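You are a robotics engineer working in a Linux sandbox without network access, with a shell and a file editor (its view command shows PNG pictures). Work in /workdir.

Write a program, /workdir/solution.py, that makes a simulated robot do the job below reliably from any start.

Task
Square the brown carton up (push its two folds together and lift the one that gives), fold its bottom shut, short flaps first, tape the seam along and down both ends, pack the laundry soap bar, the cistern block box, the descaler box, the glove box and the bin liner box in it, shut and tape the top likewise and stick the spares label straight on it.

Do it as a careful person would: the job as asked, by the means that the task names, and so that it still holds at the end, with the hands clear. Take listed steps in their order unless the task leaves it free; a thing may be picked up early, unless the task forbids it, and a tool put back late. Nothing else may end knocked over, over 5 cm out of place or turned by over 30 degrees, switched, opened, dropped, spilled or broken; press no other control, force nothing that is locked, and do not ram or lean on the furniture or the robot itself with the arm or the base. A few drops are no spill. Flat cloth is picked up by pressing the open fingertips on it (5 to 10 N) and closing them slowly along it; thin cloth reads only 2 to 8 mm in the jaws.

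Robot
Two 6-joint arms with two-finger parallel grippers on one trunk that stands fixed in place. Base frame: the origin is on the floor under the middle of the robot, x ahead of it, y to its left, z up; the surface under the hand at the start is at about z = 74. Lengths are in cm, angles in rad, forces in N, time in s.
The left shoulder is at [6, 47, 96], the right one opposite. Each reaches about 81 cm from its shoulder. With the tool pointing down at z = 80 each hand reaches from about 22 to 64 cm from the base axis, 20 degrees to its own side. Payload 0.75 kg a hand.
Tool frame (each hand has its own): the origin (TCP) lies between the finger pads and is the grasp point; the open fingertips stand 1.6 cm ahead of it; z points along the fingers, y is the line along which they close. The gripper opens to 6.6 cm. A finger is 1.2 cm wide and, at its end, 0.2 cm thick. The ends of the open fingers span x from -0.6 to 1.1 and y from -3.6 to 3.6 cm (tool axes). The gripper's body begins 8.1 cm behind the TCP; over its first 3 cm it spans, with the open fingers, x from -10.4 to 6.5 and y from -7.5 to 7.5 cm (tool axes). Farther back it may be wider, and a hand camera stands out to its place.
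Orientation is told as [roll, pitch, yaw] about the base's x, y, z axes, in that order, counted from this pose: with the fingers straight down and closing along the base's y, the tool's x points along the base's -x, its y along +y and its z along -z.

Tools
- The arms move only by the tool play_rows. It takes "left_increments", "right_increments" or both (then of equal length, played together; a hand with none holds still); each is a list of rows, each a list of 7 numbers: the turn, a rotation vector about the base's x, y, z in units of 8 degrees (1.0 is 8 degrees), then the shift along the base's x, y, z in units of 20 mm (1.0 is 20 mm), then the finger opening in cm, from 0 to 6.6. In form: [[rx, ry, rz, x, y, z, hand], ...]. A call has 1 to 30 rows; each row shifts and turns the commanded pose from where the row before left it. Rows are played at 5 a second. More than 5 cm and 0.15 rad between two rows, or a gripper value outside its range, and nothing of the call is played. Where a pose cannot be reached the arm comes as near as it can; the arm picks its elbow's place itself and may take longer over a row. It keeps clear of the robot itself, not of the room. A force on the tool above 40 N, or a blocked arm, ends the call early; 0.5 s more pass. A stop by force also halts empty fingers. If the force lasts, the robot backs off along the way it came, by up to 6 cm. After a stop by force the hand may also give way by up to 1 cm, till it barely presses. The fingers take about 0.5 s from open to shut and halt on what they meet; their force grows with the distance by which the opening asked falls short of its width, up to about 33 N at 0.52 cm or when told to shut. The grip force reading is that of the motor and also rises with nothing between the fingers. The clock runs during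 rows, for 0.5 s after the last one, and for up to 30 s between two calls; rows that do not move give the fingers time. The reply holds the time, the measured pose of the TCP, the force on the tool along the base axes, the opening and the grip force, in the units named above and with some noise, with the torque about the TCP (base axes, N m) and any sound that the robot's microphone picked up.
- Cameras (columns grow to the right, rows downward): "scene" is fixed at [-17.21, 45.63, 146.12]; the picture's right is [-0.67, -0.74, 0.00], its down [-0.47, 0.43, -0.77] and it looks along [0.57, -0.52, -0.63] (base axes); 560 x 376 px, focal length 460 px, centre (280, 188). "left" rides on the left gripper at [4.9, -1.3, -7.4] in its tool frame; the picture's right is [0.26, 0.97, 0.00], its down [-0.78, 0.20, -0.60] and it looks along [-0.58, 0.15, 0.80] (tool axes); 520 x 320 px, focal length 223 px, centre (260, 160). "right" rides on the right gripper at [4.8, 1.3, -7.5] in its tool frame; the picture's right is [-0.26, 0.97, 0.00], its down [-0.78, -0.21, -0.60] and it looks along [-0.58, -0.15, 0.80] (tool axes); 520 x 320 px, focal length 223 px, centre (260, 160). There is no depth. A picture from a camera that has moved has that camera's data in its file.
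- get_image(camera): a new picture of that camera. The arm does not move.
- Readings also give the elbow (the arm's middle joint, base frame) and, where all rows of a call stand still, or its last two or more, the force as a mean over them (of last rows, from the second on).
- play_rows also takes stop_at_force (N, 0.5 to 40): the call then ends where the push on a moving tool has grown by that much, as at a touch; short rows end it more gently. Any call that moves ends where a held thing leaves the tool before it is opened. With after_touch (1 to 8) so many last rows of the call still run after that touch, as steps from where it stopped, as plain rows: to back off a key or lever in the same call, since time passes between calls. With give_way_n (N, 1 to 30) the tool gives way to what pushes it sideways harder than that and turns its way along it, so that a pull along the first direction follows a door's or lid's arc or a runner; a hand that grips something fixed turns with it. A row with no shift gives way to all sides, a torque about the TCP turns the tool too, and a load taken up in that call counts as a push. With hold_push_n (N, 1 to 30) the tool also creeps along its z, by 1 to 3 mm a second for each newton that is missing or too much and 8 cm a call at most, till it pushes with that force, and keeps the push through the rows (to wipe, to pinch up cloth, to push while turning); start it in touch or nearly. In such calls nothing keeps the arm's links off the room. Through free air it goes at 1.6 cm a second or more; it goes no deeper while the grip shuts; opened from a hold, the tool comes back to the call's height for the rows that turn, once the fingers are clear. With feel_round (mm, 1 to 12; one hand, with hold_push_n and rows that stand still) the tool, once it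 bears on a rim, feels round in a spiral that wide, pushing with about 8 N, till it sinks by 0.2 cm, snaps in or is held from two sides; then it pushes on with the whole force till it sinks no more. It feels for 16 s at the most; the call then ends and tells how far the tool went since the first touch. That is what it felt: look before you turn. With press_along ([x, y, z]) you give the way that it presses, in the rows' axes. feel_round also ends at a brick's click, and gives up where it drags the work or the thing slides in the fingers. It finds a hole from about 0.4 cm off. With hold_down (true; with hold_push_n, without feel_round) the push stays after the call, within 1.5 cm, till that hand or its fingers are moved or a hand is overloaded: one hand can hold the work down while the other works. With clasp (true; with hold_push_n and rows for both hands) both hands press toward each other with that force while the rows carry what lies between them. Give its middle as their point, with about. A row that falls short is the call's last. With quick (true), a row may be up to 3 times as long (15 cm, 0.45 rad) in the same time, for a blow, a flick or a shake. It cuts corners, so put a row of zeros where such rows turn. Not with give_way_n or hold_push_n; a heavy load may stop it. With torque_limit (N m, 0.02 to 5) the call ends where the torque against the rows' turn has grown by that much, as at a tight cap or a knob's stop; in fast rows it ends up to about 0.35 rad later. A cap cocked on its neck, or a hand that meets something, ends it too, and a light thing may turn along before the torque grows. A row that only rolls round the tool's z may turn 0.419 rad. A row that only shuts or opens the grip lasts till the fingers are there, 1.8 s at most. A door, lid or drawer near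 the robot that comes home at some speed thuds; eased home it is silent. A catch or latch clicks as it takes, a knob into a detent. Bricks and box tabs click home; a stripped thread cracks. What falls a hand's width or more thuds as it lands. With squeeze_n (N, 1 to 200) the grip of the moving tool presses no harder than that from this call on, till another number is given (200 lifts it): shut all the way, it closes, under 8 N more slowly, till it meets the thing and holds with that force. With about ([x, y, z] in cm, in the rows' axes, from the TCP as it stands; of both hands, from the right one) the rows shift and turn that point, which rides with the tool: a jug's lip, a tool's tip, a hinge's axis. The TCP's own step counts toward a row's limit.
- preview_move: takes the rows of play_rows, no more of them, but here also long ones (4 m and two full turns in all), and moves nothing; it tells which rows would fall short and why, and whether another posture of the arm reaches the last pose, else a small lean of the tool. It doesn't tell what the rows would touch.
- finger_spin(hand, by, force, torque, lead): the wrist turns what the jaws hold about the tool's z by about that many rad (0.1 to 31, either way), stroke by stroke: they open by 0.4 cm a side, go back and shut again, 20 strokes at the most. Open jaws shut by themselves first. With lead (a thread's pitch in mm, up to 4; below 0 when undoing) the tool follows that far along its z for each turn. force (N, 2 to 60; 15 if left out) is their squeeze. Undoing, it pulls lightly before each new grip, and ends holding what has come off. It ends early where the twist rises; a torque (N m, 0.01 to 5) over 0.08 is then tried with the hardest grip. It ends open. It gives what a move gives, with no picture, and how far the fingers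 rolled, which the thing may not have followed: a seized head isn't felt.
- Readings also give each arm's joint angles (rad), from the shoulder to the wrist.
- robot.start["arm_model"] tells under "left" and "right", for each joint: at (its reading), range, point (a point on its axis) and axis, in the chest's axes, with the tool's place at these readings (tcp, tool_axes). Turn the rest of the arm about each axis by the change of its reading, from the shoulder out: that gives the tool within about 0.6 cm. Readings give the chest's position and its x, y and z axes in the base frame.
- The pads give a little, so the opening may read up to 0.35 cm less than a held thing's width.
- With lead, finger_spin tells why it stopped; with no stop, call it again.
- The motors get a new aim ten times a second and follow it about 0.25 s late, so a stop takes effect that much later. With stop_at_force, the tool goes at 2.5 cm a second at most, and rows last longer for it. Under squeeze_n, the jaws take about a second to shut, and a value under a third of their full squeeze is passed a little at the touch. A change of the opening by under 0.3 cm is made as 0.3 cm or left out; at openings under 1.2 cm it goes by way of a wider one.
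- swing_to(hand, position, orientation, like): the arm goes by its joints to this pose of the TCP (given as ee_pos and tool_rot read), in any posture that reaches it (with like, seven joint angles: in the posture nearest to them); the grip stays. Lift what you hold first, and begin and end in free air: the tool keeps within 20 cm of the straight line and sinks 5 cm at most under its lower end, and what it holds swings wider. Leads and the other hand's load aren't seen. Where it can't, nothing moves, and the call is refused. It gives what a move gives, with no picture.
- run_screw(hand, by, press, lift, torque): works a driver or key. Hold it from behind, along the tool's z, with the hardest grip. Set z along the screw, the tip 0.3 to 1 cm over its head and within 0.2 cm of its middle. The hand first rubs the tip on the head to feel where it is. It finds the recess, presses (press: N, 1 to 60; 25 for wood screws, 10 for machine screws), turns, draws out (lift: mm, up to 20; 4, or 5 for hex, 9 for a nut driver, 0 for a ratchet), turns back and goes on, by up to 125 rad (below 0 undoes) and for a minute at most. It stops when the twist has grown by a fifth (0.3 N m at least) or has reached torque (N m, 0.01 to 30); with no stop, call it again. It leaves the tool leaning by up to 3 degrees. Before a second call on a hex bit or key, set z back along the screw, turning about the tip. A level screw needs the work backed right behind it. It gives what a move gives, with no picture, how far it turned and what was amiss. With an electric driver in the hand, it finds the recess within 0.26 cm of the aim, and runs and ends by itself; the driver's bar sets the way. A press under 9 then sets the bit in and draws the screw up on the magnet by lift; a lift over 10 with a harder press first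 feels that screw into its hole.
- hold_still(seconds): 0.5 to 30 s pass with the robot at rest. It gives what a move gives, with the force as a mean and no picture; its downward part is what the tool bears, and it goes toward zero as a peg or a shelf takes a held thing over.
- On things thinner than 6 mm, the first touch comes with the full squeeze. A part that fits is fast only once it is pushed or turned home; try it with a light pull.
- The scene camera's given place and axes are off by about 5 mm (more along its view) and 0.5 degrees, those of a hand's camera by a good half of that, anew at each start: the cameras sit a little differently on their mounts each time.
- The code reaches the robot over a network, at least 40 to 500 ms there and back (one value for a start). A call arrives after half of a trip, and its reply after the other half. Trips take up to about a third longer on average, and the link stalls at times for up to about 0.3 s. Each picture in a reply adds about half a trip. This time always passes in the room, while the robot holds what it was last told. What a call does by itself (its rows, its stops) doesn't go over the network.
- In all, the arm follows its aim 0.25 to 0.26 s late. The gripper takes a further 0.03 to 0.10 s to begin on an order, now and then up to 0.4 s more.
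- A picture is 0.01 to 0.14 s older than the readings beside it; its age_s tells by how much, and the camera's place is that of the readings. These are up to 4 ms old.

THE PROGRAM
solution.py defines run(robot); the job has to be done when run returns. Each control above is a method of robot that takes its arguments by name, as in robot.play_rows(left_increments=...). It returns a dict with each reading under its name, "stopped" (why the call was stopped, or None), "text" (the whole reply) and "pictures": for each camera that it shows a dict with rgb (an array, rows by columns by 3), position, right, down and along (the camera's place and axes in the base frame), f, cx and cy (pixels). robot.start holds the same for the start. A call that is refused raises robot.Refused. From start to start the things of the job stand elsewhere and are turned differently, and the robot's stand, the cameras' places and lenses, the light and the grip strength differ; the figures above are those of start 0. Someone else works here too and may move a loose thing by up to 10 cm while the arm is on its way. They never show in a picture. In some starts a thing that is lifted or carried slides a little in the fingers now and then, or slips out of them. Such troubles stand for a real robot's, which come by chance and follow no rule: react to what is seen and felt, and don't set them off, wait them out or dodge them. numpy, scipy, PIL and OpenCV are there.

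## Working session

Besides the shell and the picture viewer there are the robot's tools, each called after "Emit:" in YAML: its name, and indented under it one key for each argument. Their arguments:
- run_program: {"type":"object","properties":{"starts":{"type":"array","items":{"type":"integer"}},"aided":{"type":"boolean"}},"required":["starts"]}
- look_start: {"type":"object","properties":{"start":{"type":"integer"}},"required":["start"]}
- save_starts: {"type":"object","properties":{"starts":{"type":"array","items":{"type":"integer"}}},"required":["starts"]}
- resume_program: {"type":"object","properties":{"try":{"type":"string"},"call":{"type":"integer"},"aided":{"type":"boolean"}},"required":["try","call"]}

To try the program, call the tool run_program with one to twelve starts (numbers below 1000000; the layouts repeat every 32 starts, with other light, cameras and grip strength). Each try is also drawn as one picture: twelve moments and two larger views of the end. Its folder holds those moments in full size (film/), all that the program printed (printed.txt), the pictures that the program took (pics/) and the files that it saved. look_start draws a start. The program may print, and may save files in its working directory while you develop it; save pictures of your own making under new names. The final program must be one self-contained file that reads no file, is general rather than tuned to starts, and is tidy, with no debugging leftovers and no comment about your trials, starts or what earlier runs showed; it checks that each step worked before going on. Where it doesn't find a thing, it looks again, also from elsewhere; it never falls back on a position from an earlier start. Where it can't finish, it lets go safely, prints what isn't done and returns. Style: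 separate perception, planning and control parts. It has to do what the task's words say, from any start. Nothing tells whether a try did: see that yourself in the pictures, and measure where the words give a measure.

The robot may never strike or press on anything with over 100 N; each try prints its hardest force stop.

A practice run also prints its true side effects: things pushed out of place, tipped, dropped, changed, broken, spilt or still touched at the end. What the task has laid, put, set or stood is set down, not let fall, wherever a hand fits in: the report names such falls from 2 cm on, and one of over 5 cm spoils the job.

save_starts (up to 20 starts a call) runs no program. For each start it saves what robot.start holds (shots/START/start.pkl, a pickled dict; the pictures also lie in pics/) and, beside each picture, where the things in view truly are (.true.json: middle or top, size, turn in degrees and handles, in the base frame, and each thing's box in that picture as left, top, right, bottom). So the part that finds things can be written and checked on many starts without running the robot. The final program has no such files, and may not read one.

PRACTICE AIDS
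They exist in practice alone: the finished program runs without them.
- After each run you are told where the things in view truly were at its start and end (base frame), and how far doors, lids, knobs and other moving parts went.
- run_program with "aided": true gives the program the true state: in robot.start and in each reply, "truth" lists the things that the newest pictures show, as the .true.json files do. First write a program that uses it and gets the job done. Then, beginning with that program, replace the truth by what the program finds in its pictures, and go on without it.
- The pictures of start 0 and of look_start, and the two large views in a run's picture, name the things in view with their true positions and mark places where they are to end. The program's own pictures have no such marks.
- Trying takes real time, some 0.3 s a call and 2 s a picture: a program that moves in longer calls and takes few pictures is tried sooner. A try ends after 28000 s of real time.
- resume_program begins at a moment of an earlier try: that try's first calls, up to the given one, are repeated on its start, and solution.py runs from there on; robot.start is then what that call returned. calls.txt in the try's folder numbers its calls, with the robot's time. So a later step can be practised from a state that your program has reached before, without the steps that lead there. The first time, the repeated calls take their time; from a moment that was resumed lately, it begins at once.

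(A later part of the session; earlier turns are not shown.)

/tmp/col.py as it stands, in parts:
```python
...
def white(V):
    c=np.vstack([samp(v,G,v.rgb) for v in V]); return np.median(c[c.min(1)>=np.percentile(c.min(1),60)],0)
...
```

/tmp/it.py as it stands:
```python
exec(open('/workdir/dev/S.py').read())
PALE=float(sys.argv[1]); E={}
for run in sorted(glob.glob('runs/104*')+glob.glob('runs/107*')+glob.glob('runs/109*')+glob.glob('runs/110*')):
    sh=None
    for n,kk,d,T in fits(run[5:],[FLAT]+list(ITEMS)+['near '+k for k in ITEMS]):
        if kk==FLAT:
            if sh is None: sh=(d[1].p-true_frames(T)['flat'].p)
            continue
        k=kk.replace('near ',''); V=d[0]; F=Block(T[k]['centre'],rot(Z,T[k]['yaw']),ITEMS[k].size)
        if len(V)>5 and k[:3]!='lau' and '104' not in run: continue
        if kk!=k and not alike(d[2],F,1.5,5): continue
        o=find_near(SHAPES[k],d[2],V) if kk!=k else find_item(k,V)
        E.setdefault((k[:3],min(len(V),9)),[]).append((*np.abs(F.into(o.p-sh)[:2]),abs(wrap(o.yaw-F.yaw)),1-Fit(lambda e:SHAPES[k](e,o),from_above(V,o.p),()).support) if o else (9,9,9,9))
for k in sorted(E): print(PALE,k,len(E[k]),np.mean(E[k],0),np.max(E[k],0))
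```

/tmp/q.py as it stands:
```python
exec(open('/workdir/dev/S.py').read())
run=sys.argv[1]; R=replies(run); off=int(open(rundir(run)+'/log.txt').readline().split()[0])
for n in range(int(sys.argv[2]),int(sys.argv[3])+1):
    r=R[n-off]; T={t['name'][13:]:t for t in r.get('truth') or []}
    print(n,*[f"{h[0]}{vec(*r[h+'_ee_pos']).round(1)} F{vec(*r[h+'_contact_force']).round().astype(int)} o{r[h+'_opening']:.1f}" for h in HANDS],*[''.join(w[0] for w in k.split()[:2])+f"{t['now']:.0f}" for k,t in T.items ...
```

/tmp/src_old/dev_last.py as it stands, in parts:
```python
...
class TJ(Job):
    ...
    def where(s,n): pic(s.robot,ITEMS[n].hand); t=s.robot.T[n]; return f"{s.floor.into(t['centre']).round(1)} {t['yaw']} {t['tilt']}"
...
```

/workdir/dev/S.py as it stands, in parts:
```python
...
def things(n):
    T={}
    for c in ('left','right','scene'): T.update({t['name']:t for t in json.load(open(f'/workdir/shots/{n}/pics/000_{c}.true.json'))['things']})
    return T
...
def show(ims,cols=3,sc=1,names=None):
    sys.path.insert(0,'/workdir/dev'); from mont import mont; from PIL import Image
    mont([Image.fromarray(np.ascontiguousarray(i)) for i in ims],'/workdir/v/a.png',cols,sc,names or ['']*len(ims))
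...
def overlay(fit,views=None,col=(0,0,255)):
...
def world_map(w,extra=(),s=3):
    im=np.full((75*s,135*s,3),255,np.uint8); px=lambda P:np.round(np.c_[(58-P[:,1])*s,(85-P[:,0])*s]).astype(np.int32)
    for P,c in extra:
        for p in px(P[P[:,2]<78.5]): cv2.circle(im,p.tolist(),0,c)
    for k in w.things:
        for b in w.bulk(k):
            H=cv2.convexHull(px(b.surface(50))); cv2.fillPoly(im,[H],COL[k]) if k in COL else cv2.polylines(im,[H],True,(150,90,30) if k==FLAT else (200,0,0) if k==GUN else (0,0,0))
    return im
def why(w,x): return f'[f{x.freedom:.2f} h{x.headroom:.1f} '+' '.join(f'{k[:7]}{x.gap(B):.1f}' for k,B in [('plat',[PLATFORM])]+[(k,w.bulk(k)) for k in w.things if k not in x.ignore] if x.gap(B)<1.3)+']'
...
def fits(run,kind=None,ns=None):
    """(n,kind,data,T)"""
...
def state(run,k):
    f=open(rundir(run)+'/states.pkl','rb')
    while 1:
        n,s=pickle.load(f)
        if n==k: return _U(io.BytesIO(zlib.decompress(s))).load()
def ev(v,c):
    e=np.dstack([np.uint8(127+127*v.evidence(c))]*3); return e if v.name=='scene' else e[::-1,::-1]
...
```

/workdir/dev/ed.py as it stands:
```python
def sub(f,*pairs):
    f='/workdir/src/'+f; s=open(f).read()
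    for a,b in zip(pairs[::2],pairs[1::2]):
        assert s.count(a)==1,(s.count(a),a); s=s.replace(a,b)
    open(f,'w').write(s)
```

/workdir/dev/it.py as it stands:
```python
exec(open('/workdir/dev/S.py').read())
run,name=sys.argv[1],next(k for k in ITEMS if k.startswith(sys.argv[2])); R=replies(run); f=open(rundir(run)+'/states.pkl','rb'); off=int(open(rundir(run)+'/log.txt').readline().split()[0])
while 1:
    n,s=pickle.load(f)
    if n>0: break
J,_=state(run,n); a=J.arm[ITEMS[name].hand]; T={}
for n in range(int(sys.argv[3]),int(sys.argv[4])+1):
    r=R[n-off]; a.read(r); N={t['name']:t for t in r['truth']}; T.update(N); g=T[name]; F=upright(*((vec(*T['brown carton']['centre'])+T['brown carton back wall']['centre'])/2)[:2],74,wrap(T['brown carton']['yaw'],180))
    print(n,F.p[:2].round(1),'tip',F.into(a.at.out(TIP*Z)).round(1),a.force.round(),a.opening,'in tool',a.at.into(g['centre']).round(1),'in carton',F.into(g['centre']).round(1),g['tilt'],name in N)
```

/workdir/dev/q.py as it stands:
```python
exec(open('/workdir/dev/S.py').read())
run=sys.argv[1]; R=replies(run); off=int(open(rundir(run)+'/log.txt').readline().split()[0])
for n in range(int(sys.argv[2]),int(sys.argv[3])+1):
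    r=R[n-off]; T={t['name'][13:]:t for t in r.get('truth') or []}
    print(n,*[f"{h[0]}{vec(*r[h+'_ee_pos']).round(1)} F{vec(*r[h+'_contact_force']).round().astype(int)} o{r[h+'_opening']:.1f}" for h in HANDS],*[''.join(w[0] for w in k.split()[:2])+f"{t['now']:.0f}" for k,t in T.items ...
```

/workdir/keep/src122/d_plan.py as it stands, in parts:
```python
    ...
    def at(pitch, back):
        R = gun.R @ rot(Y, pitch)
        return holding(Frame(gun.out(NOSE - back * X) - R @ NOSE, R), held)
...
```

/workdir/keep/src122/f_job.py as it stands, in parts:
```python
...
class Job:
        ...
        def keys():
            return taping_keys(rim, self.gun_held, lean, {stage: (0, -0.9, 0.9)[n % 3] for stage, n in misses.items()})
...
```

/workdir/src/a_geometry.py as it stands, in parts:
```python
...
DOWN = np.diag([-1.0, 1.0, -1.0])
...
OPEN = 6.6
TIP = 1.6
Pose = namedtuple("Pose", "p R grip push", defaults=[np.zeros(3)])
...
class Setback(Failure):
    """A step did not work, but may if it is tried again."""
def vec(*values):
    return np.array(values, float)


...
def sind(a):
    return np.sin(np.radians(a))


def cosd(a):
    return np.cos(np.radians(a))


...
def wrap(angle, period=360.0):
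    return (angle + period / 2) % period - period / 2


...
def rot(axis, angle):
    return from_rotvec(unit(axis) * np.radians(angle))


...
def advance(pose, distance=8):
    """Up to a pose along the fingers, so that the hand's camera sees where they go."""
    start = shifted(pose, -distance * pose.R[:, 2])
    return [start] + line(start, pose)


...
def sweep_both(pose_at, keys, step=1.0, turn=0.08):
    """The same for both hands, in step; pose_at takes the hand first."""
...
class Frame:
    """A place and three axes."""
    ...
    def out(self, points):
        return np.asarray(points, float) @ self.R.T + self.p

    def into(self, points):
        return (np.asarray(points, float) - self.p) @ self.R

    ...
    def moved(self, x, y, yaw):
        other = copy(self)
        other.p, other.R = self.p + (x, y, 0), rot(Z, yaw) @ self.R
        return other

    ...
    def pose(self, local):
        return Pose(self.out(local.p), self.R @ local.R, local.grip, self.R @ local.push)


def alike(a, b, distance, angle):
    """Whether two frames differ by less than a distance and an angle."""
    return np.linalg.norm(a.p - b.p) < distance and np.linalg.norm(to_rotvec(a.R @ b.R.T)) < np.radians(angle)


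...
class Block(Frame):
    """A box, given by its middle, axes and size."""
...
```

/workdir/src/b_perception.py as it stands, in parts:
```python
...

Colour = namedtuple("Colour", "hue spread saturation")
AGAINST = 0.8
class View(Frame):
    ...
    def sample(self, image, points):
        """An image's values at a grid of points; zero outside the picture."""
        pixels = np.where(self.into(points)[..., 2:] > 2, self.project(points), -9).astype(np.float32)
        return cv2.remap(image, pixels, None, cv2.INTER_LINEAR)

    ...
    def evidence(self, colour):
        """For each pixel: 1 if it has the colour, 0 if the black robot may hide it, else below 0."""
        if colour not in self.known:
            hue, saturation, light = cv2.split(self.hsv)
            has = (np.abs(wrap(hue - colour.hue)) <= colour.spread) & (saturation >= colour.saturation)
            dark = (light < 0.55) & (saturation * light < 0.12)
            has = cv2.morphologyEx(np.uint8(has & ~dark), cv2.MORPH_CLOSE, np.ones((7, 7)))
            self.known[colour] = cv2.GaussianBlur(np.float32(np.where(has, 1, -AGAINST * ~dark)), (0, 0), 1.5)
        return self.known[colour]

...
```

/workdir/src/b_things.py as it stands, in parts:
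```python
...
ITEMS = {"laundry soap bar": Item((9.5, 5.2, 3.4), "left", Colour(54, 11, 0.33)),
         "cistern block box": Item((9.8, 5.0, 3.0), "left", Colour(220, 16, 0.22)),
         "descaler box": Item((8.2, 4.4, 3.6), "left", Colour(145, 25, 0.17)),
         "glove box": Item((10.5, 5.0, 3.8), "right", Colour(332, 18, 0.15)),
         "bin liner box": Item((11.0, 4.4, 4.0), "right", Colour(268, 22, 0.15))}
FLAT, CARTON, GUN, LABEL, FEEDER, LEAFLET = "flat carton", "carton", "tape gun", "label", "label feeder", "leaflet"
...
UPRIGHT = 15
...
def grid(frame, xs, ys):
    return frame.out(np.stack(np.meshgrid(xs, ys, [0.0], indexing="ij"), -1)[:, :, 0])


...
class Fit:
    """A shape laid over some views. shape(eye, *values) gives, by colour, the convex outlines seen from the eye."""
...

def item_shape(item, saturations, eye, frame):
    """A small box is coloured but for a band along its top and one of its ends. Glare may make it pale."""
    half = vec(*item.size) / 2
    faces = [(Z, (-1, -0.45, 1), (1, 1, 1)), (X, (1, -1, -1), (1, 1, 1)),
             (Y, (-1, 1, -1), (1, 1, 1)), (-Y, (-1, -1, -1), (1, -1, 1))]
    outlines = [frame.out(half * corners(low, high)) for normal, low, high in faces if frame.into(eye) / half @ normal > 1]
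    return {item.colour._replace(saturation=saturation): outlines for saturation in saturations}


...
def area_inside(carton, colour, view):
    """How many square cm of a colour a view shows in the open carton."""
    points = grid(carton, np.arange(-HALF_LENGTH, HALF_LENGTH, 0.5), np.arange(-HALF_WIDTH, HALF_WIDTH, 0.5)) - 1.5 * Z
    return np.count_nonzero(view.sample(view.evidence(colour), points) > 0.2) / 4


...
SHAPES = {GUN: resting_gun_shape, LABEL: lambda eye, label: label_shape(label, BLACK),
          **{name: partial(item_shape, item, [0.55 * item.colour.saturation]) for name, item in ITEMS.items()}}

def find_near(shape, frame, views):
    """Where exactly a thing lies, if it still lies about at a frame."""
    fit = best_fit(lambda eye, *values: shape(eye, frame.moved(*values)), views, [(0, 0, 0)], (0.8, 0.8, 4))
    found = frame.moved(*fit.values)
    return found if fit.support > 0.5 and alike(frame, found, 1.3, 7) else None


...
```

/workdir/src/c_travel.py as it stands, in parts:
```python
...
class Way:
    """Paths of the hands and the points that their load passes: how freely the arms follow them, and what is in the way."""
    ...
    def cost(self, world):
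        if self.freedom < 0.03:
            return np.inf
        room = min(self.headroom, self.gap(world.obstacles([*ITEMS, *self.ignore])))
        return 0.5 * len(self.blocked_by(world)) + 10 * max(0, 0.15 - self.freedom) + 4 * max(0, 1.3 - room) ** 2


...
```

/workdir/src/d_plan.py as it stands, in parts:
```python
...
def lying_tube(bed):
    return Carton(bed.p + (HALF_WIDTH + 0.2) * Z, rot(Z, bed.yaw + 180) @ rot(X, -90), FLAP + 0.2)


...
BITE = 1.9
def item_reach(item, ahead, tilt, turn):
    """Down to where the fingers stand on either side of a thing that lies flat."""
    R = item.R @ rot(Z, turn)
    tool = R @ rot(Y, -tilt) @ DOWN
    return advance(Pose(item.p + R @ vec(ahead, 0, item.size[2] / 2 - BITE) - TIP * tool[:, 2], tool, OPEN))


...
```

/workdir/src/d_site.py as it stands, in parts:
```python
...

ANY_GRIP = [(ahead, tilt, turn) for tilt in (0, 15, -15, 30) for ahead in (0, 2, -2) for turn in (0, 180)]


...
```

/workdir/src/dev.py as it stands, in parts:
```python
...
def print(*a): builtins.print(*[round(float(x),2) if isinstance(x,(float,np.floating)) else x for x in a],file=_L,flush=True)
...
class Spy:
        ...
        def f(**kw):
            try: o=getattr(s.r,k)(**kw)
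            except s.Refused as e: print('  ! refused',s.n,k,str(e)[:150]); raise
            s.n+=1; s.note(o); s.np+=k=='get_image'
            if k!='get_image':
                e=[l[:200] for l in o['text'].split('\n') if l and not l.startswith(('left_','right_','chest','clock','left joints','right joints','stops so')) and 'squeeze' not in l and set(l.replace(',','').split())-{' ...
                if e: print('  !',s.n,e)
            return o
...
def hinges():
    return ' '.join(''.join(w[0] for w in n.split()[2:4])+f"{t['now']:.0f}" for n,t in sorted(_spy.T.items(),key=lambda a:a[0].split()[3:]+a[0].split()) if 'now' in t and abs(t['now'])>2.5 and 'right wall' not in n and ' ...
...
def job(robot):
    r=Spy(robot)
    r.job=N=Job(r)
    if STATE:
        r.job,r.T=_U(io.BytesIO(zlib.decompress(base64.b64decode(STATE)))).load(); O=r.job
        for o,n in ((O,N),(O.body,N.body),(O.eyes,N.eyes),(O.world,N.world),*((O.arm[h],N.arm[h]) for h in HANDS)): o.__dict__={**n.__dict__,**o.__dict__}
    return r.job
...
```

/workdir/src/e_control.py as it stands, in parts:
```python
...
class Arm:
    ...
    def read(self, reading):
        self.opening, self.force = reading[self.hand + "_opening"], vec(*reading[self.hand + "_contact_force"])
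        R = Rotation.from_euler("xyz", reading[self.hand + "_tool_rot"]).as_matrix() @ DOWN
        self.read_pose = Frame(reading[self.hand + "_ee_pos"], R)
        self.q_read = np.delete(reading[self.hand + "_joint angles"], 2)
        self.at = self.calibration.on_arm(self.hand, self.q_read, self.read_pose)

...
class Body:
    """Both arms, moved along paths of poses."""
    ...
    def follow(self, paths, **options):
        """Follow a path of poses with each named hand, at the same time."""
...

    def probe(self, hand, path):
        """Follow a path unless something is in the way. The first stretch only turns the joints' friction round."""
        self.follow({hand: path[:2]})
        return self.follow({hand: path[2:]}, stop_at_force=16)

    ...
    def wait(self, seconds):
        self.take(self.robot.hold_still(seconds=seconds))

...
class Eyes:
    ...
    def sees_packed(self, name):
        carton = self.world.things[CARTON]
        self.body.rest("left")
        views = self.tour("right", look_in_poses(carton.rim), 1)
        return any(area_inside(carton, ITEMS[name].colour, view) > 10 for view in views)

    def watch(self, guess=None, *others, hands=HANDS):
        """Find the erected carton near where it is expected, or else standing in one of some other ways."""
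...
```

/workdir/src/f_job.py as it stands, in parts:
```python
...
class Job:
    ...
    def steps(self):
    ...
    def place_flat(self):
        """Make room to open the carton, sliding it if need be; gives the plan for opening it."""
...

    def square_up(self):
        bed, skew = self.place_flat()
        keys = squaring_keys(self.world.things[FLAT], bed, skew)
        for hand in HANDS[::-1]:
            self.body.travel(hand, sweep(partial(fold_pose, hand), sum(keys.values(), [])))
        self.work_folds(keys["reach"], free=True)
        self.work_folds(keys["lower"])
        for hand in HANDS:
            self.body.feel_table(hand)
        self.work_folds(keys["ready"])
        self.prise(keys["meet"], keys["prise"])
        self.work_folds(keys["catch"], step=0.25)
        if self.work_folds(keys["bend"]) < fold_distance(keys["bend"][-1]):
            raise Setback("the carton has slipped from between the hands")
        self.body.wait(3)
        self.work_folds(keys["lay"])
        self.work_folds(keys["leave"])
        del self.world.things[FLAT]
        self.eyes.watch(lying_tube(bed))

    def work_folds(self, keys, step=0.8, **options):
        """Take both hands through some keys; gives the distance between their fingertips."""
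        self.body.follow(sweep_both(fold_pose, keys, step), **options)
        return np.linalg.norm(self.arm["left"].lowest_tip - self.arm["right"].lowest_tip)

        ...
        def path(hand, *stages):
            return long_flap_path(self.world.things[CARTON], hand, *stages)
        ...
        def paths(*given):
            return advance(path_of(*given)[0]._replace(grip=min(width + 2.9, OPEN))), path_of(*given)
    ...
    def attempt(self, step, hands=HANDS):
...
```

```bash
cd /workdir && export OMP_NUM_THREADS=1; sed -n '/STEP 10$/,$p' runs/161_start115/log.txt | cut -c1-150; python3 dev/it.py 161_start115 cistern 398 412; python3 dev/q.py 161_start115 405 410; cat > /tmp/a.py <<'E'
exec(open('/workdir/dev/S.py').read())
J,T=state('161_start115',447); w=J.world; name='cistern block box'
print({k:(f.p.round(1),round(f.yaw)) for k,f in w.things.items()})
for g in ANY_GRIP:
    x=Way([('left', item_reach(w.things[name], *g))], ignore=[name, FLAT]); print(g,why(w,x),round(x.cost(w),2))
show([world_map(w,s=5)],1,1)
E
python3 /tmp/a.py; grep -n "def item_reach" -B22 -A40 src/d_plan.py | cut -d- -f2-
```

```text
386 STEP 10
386 pack cistern
   c 398 5 (32.5 -6.2 -4) sh3 [ 0  0 -1 -2] e[-0.5  0.3 -0. ] y-4.0 bb90 fb90 lb90 rb90 lw88
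  ! 408 ["stopped in row 5 (left hand): the force on the tool changed by as much as was asked; the commanded pose now lies on the row's line, as far a
Trying again: the cistern block box is hemmed in.
   c 429 5 (32.5 -6.2 -4) sh3 [ 0  0 -1 -2] e[-0.5  0.4 -0. ] y-4.0 bb90 fb90 lb90 rb90 lw88
429 pack cistern
   c 441 5 (32.6 -6.2 -5) sh3 [ 0  0 -1 -2] e[-0.4  0.4 -0. ] y-4.0 bb90 fb90 lb90 rb90 lw88
447 park cistern
EXC Failure('the left arm finds no way to where it has to go') [('run', 2642), ('attempt', 2460), ('g', 2552), ('g', 2552), ('pack', 2088), ('put_in',
398 [33.  -6.6] tip [-5.6 23.6 31. ] [ 6. -2.  3.] 6.57 in tool [ 8.9 14.6 26.5] in carton [ 0.6 20.6  1.5] 0 True
399 [33.  -6.6] tip [-5.6 23.6 31. ] [ 6. -3.  2.] 6.57 in tool [ 8.9 14.6 26.5] in carton [ 0.6 20.6  1.5] 0 True
400 [33.  -6.6] tip [-3.9 19.9 14.8] [-4.  6.  0.] 6.57 in tool [-3.3  0.8 15.3] in carton [ 0.6 20.6  1.5] 0 True
401 [33.  -6.6] tip [-3.9 19.9 14.8] [-4.  6.  0.] 6.57 in tool [-3.3  0.8 15.3] in carton [ 0.6 20.6  1.5] 0 True
402 [33.  -6.6] tip [ 1.9 25.6 14.5] [-8.  4. -1.] 6.57 in tool [-3.2  0.8 15.2] in carton [ 0.6 20.6  1.5] 0 True
403 [33.  -6.6] tip [ 1.9 25.6 14.5] [-8.  4. -1.] 6.57 in tool [-3.2  0.8 15.2] in carton [ 0.6 20.6  1.5] 0 True
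404 [33.  -6.6] tip [ 1.9 25.6 14.5] [-8.  4. -1.] 6.57 in tool [-3.2  0.8 15.2] in carton [ 0.6 20.6  1.5] 0 True
405 [33.  -6.6] tip [ 1.9 20.7  9.2] [ 2. -1.  3.] 6.57 in tool [1.3 0.1 9.3] in carton [ 0.6 20.6  1.5] 0 True
406 [33.  -6.6] tip [ 1.9 20.7  9.2] [ 2. -1.  3.] 6.57 in tool [1.3 0.1 9.3] in carton [ 0.6 20.6  1.5] 0 True
407 [33.  -6.6] tip [ 1.9 20.6  7.9] [ 2. -1.  2.] 6.57 in tool [1.3 0.2 8. ] in carton [ 0.6 20.6  1.5] 0 True
408 [33.  -6.6] tip [ 2.1 20.3  2.8] [ 0. -0.  2.] 6.57 in tool [-3.3 -5.7  3. ] in carton [ 6.  15.   1.5] 0 True
409 [33.  -6.6] tip [ 2.  20.4  9.5] [ 1. -1. -5.] 6.57 in tool [-3.3 -5.7  9.7] in carton [ 6.  15.   1.5] 0 True
410 [33.  -6.6] tip [-3.9 19.8 15.4] [ 5. -8. -2.] 6.57 in tool [-10.9  -0.1  15.6] in carton [ 6.  15.   1.5] 0 True
411 [33.  -6.6] tip [-3.9 19.8 15.4] [ 5. -8. -2.] 6.57 in tool [-10.9  -0.1  15.6] in carton [ 6.  15.   1.5] 0 True
412 [33.  -6.6] tip [ 1.9 25.3 14.8] [-1.  1.  1.] 6.57 in tool [-10.7   1.8  15.1] in carton [ 6.  15.   1.5] 0 True
405 l[36.4 14.3 85. ] F[ 2 -1  3] o6.6 r[ 30.2 -46.1 104.1] F[ 1  1 -4] o6.6 fb90 lw88 [46.2, -59.9, 76.9]
406 l[36.4 14.3 85. ] F[ 2 -1  3] o6.6 r[ 30.2 -46.1 104.1] F[ 1  1 -4] o6.6 lw88 [46.2, -59.9, 76.9]
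407 l[36.4 14.1 83.7] F[ 2 -1  2] o6.6 r[ 30.2 -46.1 104.1] F[ 0  0 -4] o6.6 lw88 [46.2, -59.9, 76.9]
408 l[36.6 13.9 78.6] F[0 0 2] o6.6 r[ 30.2 -46.1 104.1] F[-2  0 -2] o6.6 lw88 [46.2, -59.9, 76.9]
409 l[36.5 13.9 85.3] F[ 1 -1 -5] o6.6 r[ 30.2 -46.1 104.1] F[-2  1 -1] o6.6 lw88 [46.2, -59.9, 76.9]
410 l[30.3 13.6 91.1] F[ 5 -8 -2] o6.6 r[ 30.2 -46.1 104.1] F[-2  0 -1] o6.6 lw88 [46.2, -59.9, 76.9]
{'label feeder': (array([51.9, 13. , 81.5]), -1), 'leaflet': (array([ 80. , -21.3,  83.8]), 1), 'tape gun': (array([ 43.4, -61.4,  76.9]), 2), 'label': (array([51.9, 13. , 81.5]), -1), 'cistern block box': (array([39.8,  8. , 75.5]), 2), 'descaler box': (array([41. , 29.1, 75.8]), 66), 'glove box': (array([ 34.7, -47.8,  75.9]), 1), 'bin liner box': (array([ 53.9, -45.9,  76. ]), 2), 'carton': (array([32.6, -6.2, 79.4]), -5)}
(0, 0, 0) [f0.37 h9.6 carton-2.1] 47.35
(0, 0, 180) [f0.37 h9.6 carton-2.1] 47.35
(2, 0, 0) [f0.32 h9.6 carton-1.9] 41.65
(2, 0, 180) [f0.40 h9.6 carton-2.4] 53.42
(-2, 0, 0) [f0.40 h9.6 carton-2.4] 53.42
(-2, 0, 180) [f0.32 h9.6 carton-1.9] 41.65
(0, 15, 0) [f0.45 h7.6 carton-2.6] 59.76
(0, 15, 180) [f0.22 h7.6 label f0.2 label-0.1 carton-1.9] 40.52
(2, 15, 0) [f0.42 h7.6 carton-2.4] 54.27
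(2, 15, 180) [f0.27 h7.6 label0.0 carton-2.1] 46.14
(-2, 15, 0) [f0.48 h7.6 carton-2.8] 66.55
(-2, 15, 180) [f0.16 h7.6 label f-0.2 label-0.1 carton-1.7] 35.25
(0, -15, 0) [f0.22 h9.4 carton-1.9] 40.52
(0, -15, 180) [f0.45 h9.4 carton-2.6] 59.76
(2, -15, 0) [f0.16 h9.4 label0.2 carton-1.7] 35.25
(2, -15, 180) [f0.48 h9.4 carton-2.8] 66.55
(-2, -15, 0) [f0.27 h9.4 carton-2.1] 46.14
(-2, -15, 180) [f0.42 h9.4 carton-2.4] 54.27
(0, 30, 0) [f0.47 h5.3 carton-3.1] 76.6
(0, 30, 180) [f-1.00 h5.3 label f-1.4 label-0.1 carton-1.6] inf
(2, 30, 0) [f0.44 h5.3 carton-2.9] 69.29
(2, 30, 180) [f-1.00 h5.3 label f-0.2 label-0.1 carton-1.8] inf
(-2, 30, 0) [f0.49 h5.3 carton-3.3] 84.26
(-2, 30, 180) [f-1.00 h5.3 label f-2.5 label-0.0 carton-1.4] inf
            (*goal.p + (WALL / 2 + 0.7) * Z, goal.yaw, 0)]
    return sweep(carry_pose, [(*key[:4], 0, key[4], -8, 3) for key in keys])


def dragging(carton, goal):
    """The standing carton slid along the table to the goal."""
    ends = [(*place.p[:2], carton.p[2] + rise, place.yaw) for place, rise in ((carton, 0.35), (goal, 0.45))]
    return sweep(carry_pose, [(*end, 0, 0, 0, 4) for end in ends], 0.5)


# ======================================================================
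# Planning: the things to be packed
# ======================================================================

# Each thing's place on the carton's floor, how far ahead of its middle it is gripped, and how the hand
# tilts toward the robot and leans to the left so that the gripper's body fits between the flaps.
Slot = namedtuple("Slot", "x y ahead tilt lean")
SLOTS = dict(zip(ITEMS, (Slot(6.0, -4.8, -1.0, 28, 25), Slot(-5.8, -5.5, 1.5, 0, 25), Slot(6.8, 0.5, -1.2, 33, 0),
                         Slot(-5.6, 5.3, 1.3, 0, -25), Slot(-4.6, 0.0, 0.6, 0, 0))))
BITE = 1.9


249:def item_reach(item, ahead, tilt, turn):
    """Down to where the fingers stand on either side of a thing that lies flat."""
    R = item.R @ rot(Z, turn)
    tool = R @ rot(Y, -tilt) @ DOWN
    return advance(Pose(item.p + R @ vec(ahead, 0, item.size[2] / 2 - BITE) - TIP * tool[:, 2], tool, OPEN))


def packing_pose(x, tilt, y, height, lean, grip):
    """Carton frame, on the table: the fingertips at a place in the open carton."""
    R = rot(X, -lean) @ rot(Y, -tilt) @ DOWN
    return Pose(vec(x, y, height) - TIP * R[:, 2], R, grip)


def packing_paths(floor, name):
    """By stages: in over the flap on the hand's side, down until the thing's lower edge is on the floor, and out."""
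    slot, ((_, width, height), hand, _) = SLOTS[name], ITEMS[name]
    side, free = SIDE[hand][1], width + 0.9
    low = 0.8 + (height - BITE) * cosd(slot.lean) + width / 2 * abs(sind(slot.lean))
    way = [(side * y, z, side * 25) for y, z in ((-1, 25), (-2, 18.5), (-4.3, 15.5), (-4.3, 11))] + [(slot.y, 7.5, slot.lean)]
    stages = {"in": [(*key, 0) for key in way], "down": [(*way[-1], 0), (slot.y, low, slot.lean, 0)],
              "out": [(*key, free) for key in [(slot.y, low, slot.lean)] + way[::-1]]}
    return {stage: [floor.pose(pose) for pose in sweep(partial(packing_pose, slot.x + slot.ahead, slot.tilt), keys)]
            for stage, keys in stages.items()}


# ======================================================================
# Planning: the tape gun
# ======================================================================

NOSE, GUN_WEIGHT = vec(17.2, -3.3, -2.9), 3.5
GUN_BODY = np.vstack([block.surface() for block in World.BULK[GUN]])
GUN_GRASP = Pose(vec(-1.7, 0, -0.5), tool_axes(rot(Y, -15) @ -Z, X), 0.0)
GUN_IN_TOOL = Frame(*GUN_GRASP[:2]).inverse


def holding(gun, held, push=np.zeros(3)):
    """The tool's pose that puts the gun, which lies at `held` in the tool's frame, at `gun`."""
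    R = gun.R @ held.R.T
    return Pose(gun.p - R @ held.p, R, 0.0, push)
```

View /workdir/v/a.png

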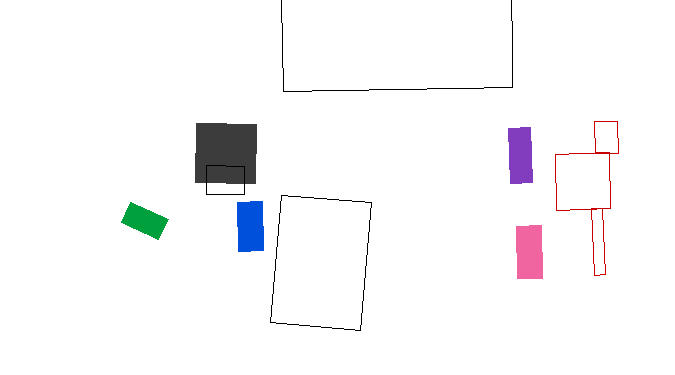

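```bash
cd /workdir && export OMP_NUM_THREADS=1; PYTHONPATH=dev python3 - <<'E'
from ed import sub
sub('d_plan.py','''def item_reach(item, ahead, tilt, turn):
    """Down to where the fingers stand on either side of a thing that lies flat."""
    R = item.R @ rot(Z, turn)
    tool = R @ rot(Y, -tilt) @ DOWN
    return advance(Pose(item.p + R @ vec(ahead, 0, item.size[2] / 2 - BITE) - TIP * tool[:, 2], tool, OPEN))
''','''def item_reach(item, ahead, tilt, turn, lean=0):
    """Down to where the fingers stand on either side of a thing that lies flat."""
    R, height = item.R @ rot(Z, turn), item.size[2] / 2 - BITE + abs(sind(lean))
    tool = R @ rot(X, lean) @ rot(Y, -tilt) @ DOWN
    return advance(Pose(item.p + R @ vec(ahead, 0, height) - TIP * tool[:, 2], tool, OPEN))
''')
sub('d_site.py','''ANY_GRIP = [(ahead, tilt, turn) for tilt in (0, 15, -15, 30) for ahead in (0, 2, -2) for turn in (0, 180)]
''','''ANY_GRIP = [(ahead, tilt, turn, lean) for lean, tilt, ahead, turn in product((0, 18, -18), (0, 15, -15, 30), (0, 2, -2), (0, 180))]
''')
sub('e_control.py','''    def probe(self, hand, path):''','''    def persevere(self, paths):
        """Follow paths, and go on once more from where a passing jolt has stopped the hands."""
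        try:
            self.follow(paths)
        except Setback:
            if max(np.linalg.norm(self.arm[hand].force) for hand in paths) > 15:
                raise
            done = sum(cdist([pose.p for pose in path], [self.arm[hand].at.p]) for hand, path in paths.items()).argmin()
            self.follow({hand: path[done:] for hand, path in paths.items()})

    def probe(self, hand, path):''',
'''area_inside(carton, ITEMS[name].colour, view) > 10''','''area_inside(carton, ITEMS[name].colour, view) > 7''')
E
grep -h "none? area" runs/1[3-6]*/log.txt | awk '{print $4}' | sort -n | tr '\n' ' '; grep -n "def sweep_both" -A8 src/a_geometry.py;  grep -n "def advance" -A5 src/*.py
```

```text
11.5 12.5 13.75 14.25 14.5 120:def sweep_both(pose_at, keys, step=1.0, turn=0.08):
121-    """The same for both hands, in step; pose_at takes the hand first."""
122-    keys = np.array(keys, float)
123-    even = [keys[0]]
124-    for a, b in zip(keys, keys[1:]):
125-        n = max(len(sweep(partial(pose_at, hand), (a, b), step, turn)) for hand in HANDS)
126-        even += list(np.linspace(a, b, n)[1:])
127-    return {hand: [pose_at(hand, *key) for key in even] for hand in HANDS}
128-
src/a_geometry.py:103:def advance(pose, distance=8):
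src/a_geometry.py-104-    """Up to a pose along the fingers, so that the hand's camera sees where they go."""
src/a_geometry.py-105-    start = shifted(pose, -distance * pose.R[:, 2])
src/a_geometry.py-106-    return [start] + line(start, pose)
src/a_geometry.py-107-
src/a_geometry.py-108-
```

```bash
cd /workdir && export OMP_NUM_THREADS=1; grep -n "def persevere\|lean=0\|ANY_GRIP =\|view) > 7" src/*.py; PYTHONPATH=dev python3 - <<'E'
from ed import sub
sub('f_job.py','''        self.body.follow(sweep_both(fold_pose, keys, step), **options)
''','''        follow = self.body.persevere if keys[0].opening > UPRIGHT else self.body.follow
        follow(sweep_both(fold_pose, keys, step), **options)
''')
E
cat > /tmp/a.py <<'E'
exec(open('/workdir/dev/S.py').read())
ims=[]
for run,ns in (('161_start112',[72]),('148_start77',[349,371]),('138_start55',None),('151_start107',[363])):
  c=0
  for n,k,data,T in fits(run,'near laundry',ns):
    V,o,frame=data
    if ns is None and (o is not None or c): continue
    c+=1
    name='laundry soap bar'
    f0=Fit(lambda eye, *values: SHAPES[name](eye, frame.moved(*values)),V,(0,0,0))
    print(run,n,f0.support)
    ims+=overlay(f0)+[ev(V[0],ITEMS[name].colour._replace(saturation=0.55*.33))]
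    P=grid(Frame(frame.out(Z*1.7),frame.R),np.arange(-4,4.1,2),np.arange(-1,2.1,1))
    print(np.percentile(V[0].sample(V[0].hsv,P).reshape(-1,3)[:,1:],(10,50,90),axis=0).T, np.percentile(V[0].sample(V[0].rgb,P).reshape(-1,3).max(1),(10,50,90)))
show(ims,4,.55)
E
python3 /tmp/a.py
```

```text
src/d_plan.py:249:def item_reach(item, ahead, tilt, turn, lean=0):
src/d_site.py:111:ANY_GRIP = [(ahead, tilt, turn, lean) for lean, tilt, ahead, turn in product((0, 18, -18), (0, 15, -15, 30), (0, 2, -2), (0, 180))]
src/e_control.py:142:    def persevere(self, paths):
src/e_control.py:340:        return any(area_inside(carton, ITEMS[name].colour, view) > 7 for view in views)
161_start112 72 0.5149953139643861
[[0.08 0.15 0.69]
 [1.11 1.18 1.26]] [247.7 254.5 255. ]
148_start77 349 0.6226777706598334
[[0.08 0.42 0.59]
 [1.08 1.15 1.39]] [196.  209.5 255. ]
148_start77 371 0.5910245554614734
[[0.04 0.37 0.52]
 [1.02 1.09 1.32]] [185.8 198.5 239.9]
138_start55 335 0.003587443946188341
[[0.01 0.02 0.02]
 [0.83 1.04 1.09]] [158.1 199.  208.1]
151_start107 363 0.6451842198791612
[[0.09 0.33 0.61]
 [1.2  1.31 1.36]] [210.9 222.5 249.2]
```

View /workdir/v/a.png

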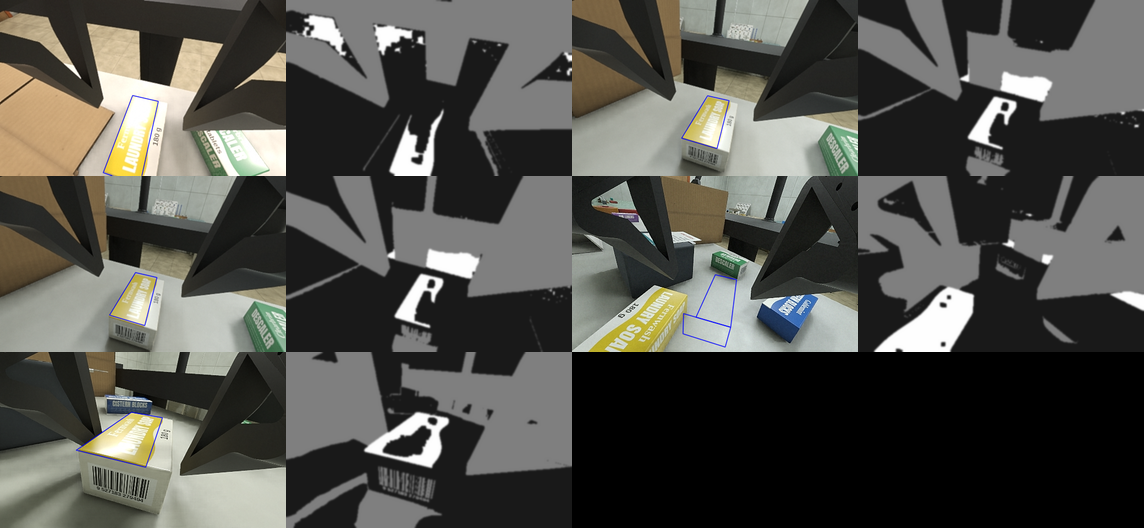

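```bash
cd /workdir && export OMP_NUM_THREADS=1; PYTHONPATH=dev python3 - <<'E'
from ed import sub
sub('e_control.py','''    def persevere(self, paths):''','''    def persevere(self, paths, **options):''',
'''        try:
            self.follow(paths)
        except Setback:
            if max''','''        try:
            self.follow(paths, **options)
        except Setback:
            if max''',
'''self.follow({hand: path[done:] for hand, path in paths.items()})''','''self.follow({hand: path[done:] for hand, path in paths.items()}, **options)''')
sub('b_perception.py','''Colour = namedtuple("Colour", "hue spread saturation")''','''Colour = namedtuple("Colour", "hue spread saturation glare", defaults=[np.inf])''',
'''0 if the black robot may hide it, else''','''0 if the black robot or glare may hide it, else''',
'''            self.known[colour] = cv2.GaussianBlur(np.float32(np.where(has, 1, -AGAINST * ~dark)), (0, 0), 1.5)''',
'''            lacks = ~dark & (light < colour.glare)
            self.known[colour] = cv2.GaussianBlur(np.float32(np.where(has, 1, -AGAINST * lacks)), (0, 0), 1.5)''')
sub('b_things.py','''def item_shape(item, saturations, eye, frame):
    """A small box is coloured but for a band along its top and one of its ends. Glare may make it pale."""''',
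'''def item_shape(item, saturations, eye, frame, glare=np.inf):
    """A small box is coloured but for a band along its top and one of its ends. Glare may make it pale or white."""''',
'''item.colour._replace(saturation=saturation): outlines''','''item.colour._replace(saturation=saturation, glare=glare): outlines''',
'''[0.55 * item.colour.saturation])''','''[0.55 * item.colour.saturation], glare=1.12)''',
'''    found = frame.moved(*fit.values)
    return found if fit.support > 0.5 and alike(frame, found, 1.3, 7) else None
''','''    unmoved = Fit(fit.shape, views, (0, 0, 0))
    if not alike(frame, frame.moved(*fit.values), 1.3, 7):
        return frame if unmoved.support > 0.8 and unmoved.score > 0.9 * fit.score else None
    return frame.moved(*fit.values) if fit.support > 0.5 else None
''')
E
cat > dev/neartest.py <<'E'
exec(open('/workdir/dev/S.py').read())
E=[]; rng=np.random.default_rng(0); bad=0
for d in sorted(sum((glob.glob(f'runs/{r}_*') for r in sys.argv[1:]),[])):
      for n,k,data,T in fits(d[5:],'near'):
        V,o,frame=data; name=k[5:]
        if name not in ITEMS or name not in T: continue
        t=Block(T[name]['centre'],rot(Z,T[name]['yaw']),ITEMS[name].size); moved=np.linalg.norm(t.p-frame.p)
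        g=find_near(SHAPES[name],frame,V)
        if (g is None)!=(moved>1.3) or g is frame: print(d[5:],n,name[:5],round(moved,1),g and t.into(g.p))
        if g: E.append([*t.into(g.p)[:2],wrap(g.yaw-t.yaw)])
        if moved<1.3:
            a=rng.uniform(0,360); r=rng.uniform(2.5,10); f=frame.moved(r*cosd(a),r*sind(a),0); g=find_near(SHAPES[name],f,V)
            if g: print('  false',d[5:],n,name[:5],t.into(f.p),t.into(g.p),g is f)
E=np.array(E); print(len(E),np.abs(E).mean(0),np.percentile(np.abs(E),(95,100),axis=0))
E
(python3 dev/neartest.py 161 148 > /tmp/n1.txt 2>&1 &  python3 dev/neartest.py 151 145 > /tmp/n2.txt 2>&1; wait); cat /tmp/n1.txt /tmp/n2.txt
```

```text
  false 148_start76 475 desca [4.53 2.62 0.  ] [4.19 1.87 0.  ] False
406 [0.25 0.19 0.59] [[0.63 0.51 1.39]
 [1.16 0.75 2.53]]
372 [0.27 0.19 0.56] [[0.8  0.47 1.37]
 [1.09 0.77 2.09]]
```

```bash
cd /workdir && dev/all 161_start115 429 10 11
```

```text
(no output)
```

Emit:
resume_program:
  try: "161_start115"
  call: 429
  aided: true

```text
start 115: the program ran to its end; ended at 1182 s after 46 calls; force stops 0; side effects: none; picture: runs/162_start115/film.png
truly, at the start (base frame, cm): brown carton middle [43.5, -12.5, 74.2], turned -90.0 degrees; laundry soap bar middle [35.0, 5.5, 75.7], turned -2.0 degrees; brown carton inside top [38.8, -12.5, 82.8], turned -90.0 degrees; cistern block box middle [35.0, 14.0, 75.5], turned 3.0 degrees; descaler box middle [41.0, 29.2, 75.8], turned 66.0 degrees; glove box middle [35.0, -47.8, 75.9], turned 1.0 degrees; bin liner box middle [50.0, -47.8, 76.0], turned -2.0 degrees; spares label middle [52.0, 13.0, 81.5], turned -90.0 degrees; brown carton back bottom flap middle [33.9, -29.5, 75.2], turned to 0.0 degrees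 (shut 90.0, open 0.0); brown carton back wall middle [43.5, -29.5, 75.2], turned to 178.0 degrees (shut 90.0, open 0.0); brown carton front bottom flap middle [33.9, -12.5, 74.2], turned to 0.0 degrees (shut 90.0, open 0.0); brown carton left bottom flap middle [34.3, -9.0, 74.9], turned to 0.0 degrees (shut 90.0, open 0.0); brown carton left wall middle [43.5, -9.0, 74.9], turned to 2.0 degrees (shut 90.0, open 0.0); brown carton back top flap middle [53.1, -29.5, 75.2], turned to 0.0 degrees (shut 90.0, open 0.0); brown carton front top flap middle [53.1, -12.5, 74.2], turned to 0.0 degrees (shut 90.0, open 0.0); brown carton left top flap middle [52.7, -9.0, 74.9], turned to 0.0 degrees (shut 90.0, open 0.0)
truly, at the end (base frame, cm): brown carton middle [33.2, 2.1, 79.5], turned -4.0 degrees; laundry soap bar middle [38.5, -11.8, 76.4], turned -4.0 degrees; brown carton inside top [32.6, -6.5, 74.8], turned -4.0 degrees; cistern block box middle [26.5, -11.6, 76.2], turned -3.0 degrees; descaler box middle [41.0, 29.2, 75.8], turned 66.0 degrees; glove box middle [35.0, -47.8, 75.9], turned 1.0 degrees; bin liner box middle [54.3, -45.8, 76.0], turned 2.0 degrees; spares label middle [52.0, 13.0, 81.5], turned -90.0 degrees; brown carton back top flap middle [32.7, -15.3, 89.1], turned to -0.6 degrees (shut 90.0, open 0.0); brown carton front top flap middle [33.1, 2.0, 89.1], turned to 1.1 degrees (shut 90.0, open 0.0); brown carton left top flap middle [20.8, -5.8, 88.7], turned to 0.0 degrees (shut 90.0, open 0.0); brown carton right top flap middle [45.1, -7.3, 88.7], turned to 0.0 degrees (shut 90.0, open 0.0); brown carton back wall middle [32.7, -15.2, 79.5], turned to 92.2 degrees (shut 90.0, open 0.0); brown carton left wall middle [20.8, -5.8, 79.5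], turned to 87.8 degrees (shut 90.0, open 0.0); brown carton right wall middle [45.1, -7.3, 79.5], turned to 87.8 degrees (shut 90.0, open 0.0); brown carton back bottom flap middle [33.0, -10.9, 74.2], turned to 90.1 degrees (shut 90.0, open 0.0)
truly, parts that move: brown carton back bottom flap turns from 90 (shut) to 0 (open) degrees: 0 at the start, -2.3 to 90.3 on the way, 90.1 at the end; brown carton back wall turns from 90 (shut) to 0 (open) degrees: 178 at the start, 45 to 178 on the way, 92.2 at the end; brown carton front bottom flap turns from 90 (shut) to 0 (open) degrees: 0 at the start, 0 to 90.3 on the way, 90.1 at the end; brown carton left bottom flap turns from 90 (shut) to 0 (open) degrees: 0 at the start, 0 to 131.9 on the way, 89.9 at the end; brown carton left wall turns from 90 (shut) to 0 (open) degrees: 2 at the start, 2 to 135 on the way, 87.8 at the end; brown carton back top flap turns from 90 (shut) to 0 (open) degrees: 0 at the start, -1.1 to 2.1 on the way, -0.6 at the end; brown carton front top flap turns from 90 (shut) to 0 (open) degrees: 0 at the start, 0 to 4.1 on the way, 1.1 at the end; brown carton left top flap turns from 90 (shut) to 0 (open) degrees: 0 at the start, 0 to 0 on the way, 0 at the end
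```

```bash
cd /workdir && dev/l 170; dev/all 161_start120 52 1 3
```

```text
/workdir/runs/162_start115 475 1182.1 s get_image
429 STEP 10
429 pack cistern
   c 441 5 (32.5 -6.2 -4) sh3 [ 0  0 -1 -2] e[-0.4  0.3 -0. ] y-4.0 B lw88
447 park cistern
   in lau[ 5.9 -4.9  2.4]0 cis[-6.1 -5.5  2.2]1
DONE
```

Emit:
resume_program:
  try: "161_start120"
  call: 52
  aided: true

```text
start 120: the program ran to its end; ended at 292 s after 73 calls; force stops 0; side effects: none; picture: runs/163_start120/film.png
truly, at the start (base frame, cm): brown carton middle [38.5, -2.5, 74.2], turned -90.0 degrees; laundry soap bar middle [26.6, 13.0, 75.7], turned -8.0 degrees; brown carton inside top [33.8, -2.5, 82.8], turned -90.0 degrees; cistern block box middle [41.4, 36.3, 75.5], turned 147.0 degrees; descaler box middle [24.2, 32.4, 75.8], turned -104.0 degrees; glove box middle [29.8, -36.8, 75.9], turned -173.0 degrees; bin liner box middle [45.0, -37.8, 76.0], turned -2.0 degrees; spares label middle [47.0, 23.0, 81.5], turned -90.0 degrees; label feeder middle [49.6, 23.0, 77.7], turned -90.0 degrees; brown carton left wall middle [38.5, 1.0, 74.9], turned to 2.0 degrees (shut 90.0, open 0.0); brown carton left bottom flap middle [29.3, 1.0, 74.9], turned to 0.0 degrees (shut 90.0, open 0.0); brown carton left top flap middle [47.7, 1.0, 74.9], turned to 0.0 degrees (shut 90.0, open 0.0); brown carton back bottom flap middle [28.9, -19.5, 75.2], turned to 0.0 degrees (shut 90.0, open 0.0); brown carton front bottom flap middle [28.9, -2.5, 74.2], turned to 0.0 degrees (shut 90.0, open 0.0); brown carton front top flap middle [48.1, -2.5, 74.2], turned to 0.0 degrees (shut 90.0, open 0.0); brown carton right bottom flap middle [29.3, -23.0, 74.5], turned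 to -0.0 degrees (shut 90.0, open 0.0)
truly, at the end (base frame, cm): brown carton middle [36.1, 2.3, 87.9], turned -180.0 degrees; laundry soap bar middle [26.6, 13.0, 75.7], turned -8.0 degrees; cistern block box middle [41.4, 36.3, 75.5], turned 147.0 degrees; descaler box middle [24.2, 32.4, 75.8], turned -104.0 degrees; glove box middle [29.8, -36.8, 75.9], turned -173.0 degrees; spares label middle [47.0, 23.0, 81.5], turned -90.0 degrees; brown carton front bottom flap middle [36.1, 2.3, 97.5], turned to 0.0 degrees (shut 90.0, open 0.0); brown carton back bottom flap middle [35.5, -15.1, 97.5], turned to -0.2 degrees (shut 90.0, open 0.0); brown carton back wall middle [35.5, -15.1, 87.9], turned to 92.4 degrees (shut 90.0, open 0.0); brown carton right bottom flap middle [23.6, -6.4, 97.1], turned to -0.0 degrees (shut 90.0, open 0.0); brown carton right wall middle [23.6, -6.5, 87.9], turned to 87.6 degrees (shut 90.0, open 0.0); brown carton left bottom flap middle [47.9, -6.4, 97.1], turned to 0.0 degrees (shut 90.0, open 0.0); brown carton front top flap middle [36.1, 2.2, 78.3], turned to 0.5 degrees (shut 90.0, open 0.0); brown carton back top flap middle [35.5, -15.1, 78.3], turned to 0.1 degrees (shut 90.0, open 0.0); label feeder middle [49.6, 23.0, 77.7], turned -90.0 degrees; brown carton right top flap middle [23.6, -6.4, 78.7], turned to -0.0 degrees (shut 90.0, open 0.0)
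truly, parts that move: brown carton left wall turns from 90 (shut) to 0 (open) degrees: 2 at the start, 2 to 135 on the way, 87.6 at the end; brown carton left bottom flap turns from 90 (shut) to 0 (open) degrees: 0 at the start, 0 to 0 on the way, 0 at the end; brown carton left top flap turns from 90 (shut) to 0 (open) degrees: 0 at the start, 0 to 0 on the way, -0 at the end; brown carton back bottom flap turns from 90 (shut) to 0 (open) degrees: 0 at the start, -0.5 to 0.1 on the way, -0.2 at the end; brown carton front bottom flap turns from 90 (shut) to 0 (open) degrees: 0 at the start, 0 to 0 on the way, 0 at the end; brown carton front top flap turns from 90 (shut) to 0 (open) degrees: 0 at the start, 0 to 0.5 on the way, 0.5 at the end; brown carton right bottom flap turns from 90 (shut) to 0 (open) degrees: -0 at the start, -0 to -0 on the way, -0 at the end; brown carton back wall turns from 90 (shut) to 0 (open) degrees: 178 at the start, 45 to 178 on the way, 92.4 at the end
```

```bash
cd /workdir && dev/l 170
```

```text
/workdir/runs/163_start120 125 291.6 s get_image
52 STEP 1
52 square_up
   f 58 flat ca (38.8 -11.8 -89) e(0.2 -0.8 1)
58 park bin lin
   f 79 flat ca (38.7 -11.7 -89) e(0.1 -0.7 1)
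   w 92 2 a40.93 h2.0 0.02 0.06
   w 93 22 a40.25 h21.5 -0.09 -0.13
   w 95 58 a35.42 h61.3 -0.37 -0.04
   c 108 5 (37.2 -16.0 91) sh-3 [0 0 4 4] e[ 0.  -0.3  0.1] y-90.0 lw88
108 STEP 2
108 stand_up
108 carry
   c 125 5 (35.5 -6.5 0) sh-2 [ 0  0 -2  0] e[-0.3 -0.1 -0.2] y-180.0 lw88
DONE
```

```bash
cd /workdir && PYTHONPATH=dev python3 - <<'E'
from ed import sub
sub('f_job.py','''    def square_up(self):
        bed, skew = self.place_flat()
        keys =''','''    def square_up(self):
        if FLAT in self.world.things:
            self.open_flat(*self.place_flat())
        self.eyes.watch()

    def open_flat(self, bed, skew):
        keys =''',
'''        self.body.wait(3)
        self.work_folds(keys["lay"])
        self.work_folds(keys["leave"])
        del self.world.things[FLAT]
        self.eyes.watch(lying_tube(bed))
''','''        self.body.wait(3)
        del self.world.things[FLAT]
        self.world.things[CARTON] = lying_tube(bed)
        self.work_folds(keys["lay"])
        self.work_folds(keys["leave"])
''')
E
dev/b 161_start112 53 <<'E'
def run(robot):
    J=job(robot)
    f=Body.follow; p=Body.persevere; S={'n':0}
    def pers(s,paths,**o):
        S['n']=1; return p(s,paths,**o)
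    def fol(s,paths,**o):
        if S['n']:
            S['n']=0; f(s,{h:P[:len(P)//2] for h,P in paths.items()})
            if not f(s,{h:P[len(P)//2-1:] for h,P in paths.items()},stop_at_force=2):
                print('jolt',hinges()); raise Setback('jolt')
            return True
        return f(s,paths,**o)
    Body.persevere,Body.follow=pers,fol
    for k,(n,s) in enumerate(J.steps()):
        if 1<=k<3: print(_spy.n,'STEP',k); J.attempt(s)
    print('DONE')
E
```

```text
(no output)
```

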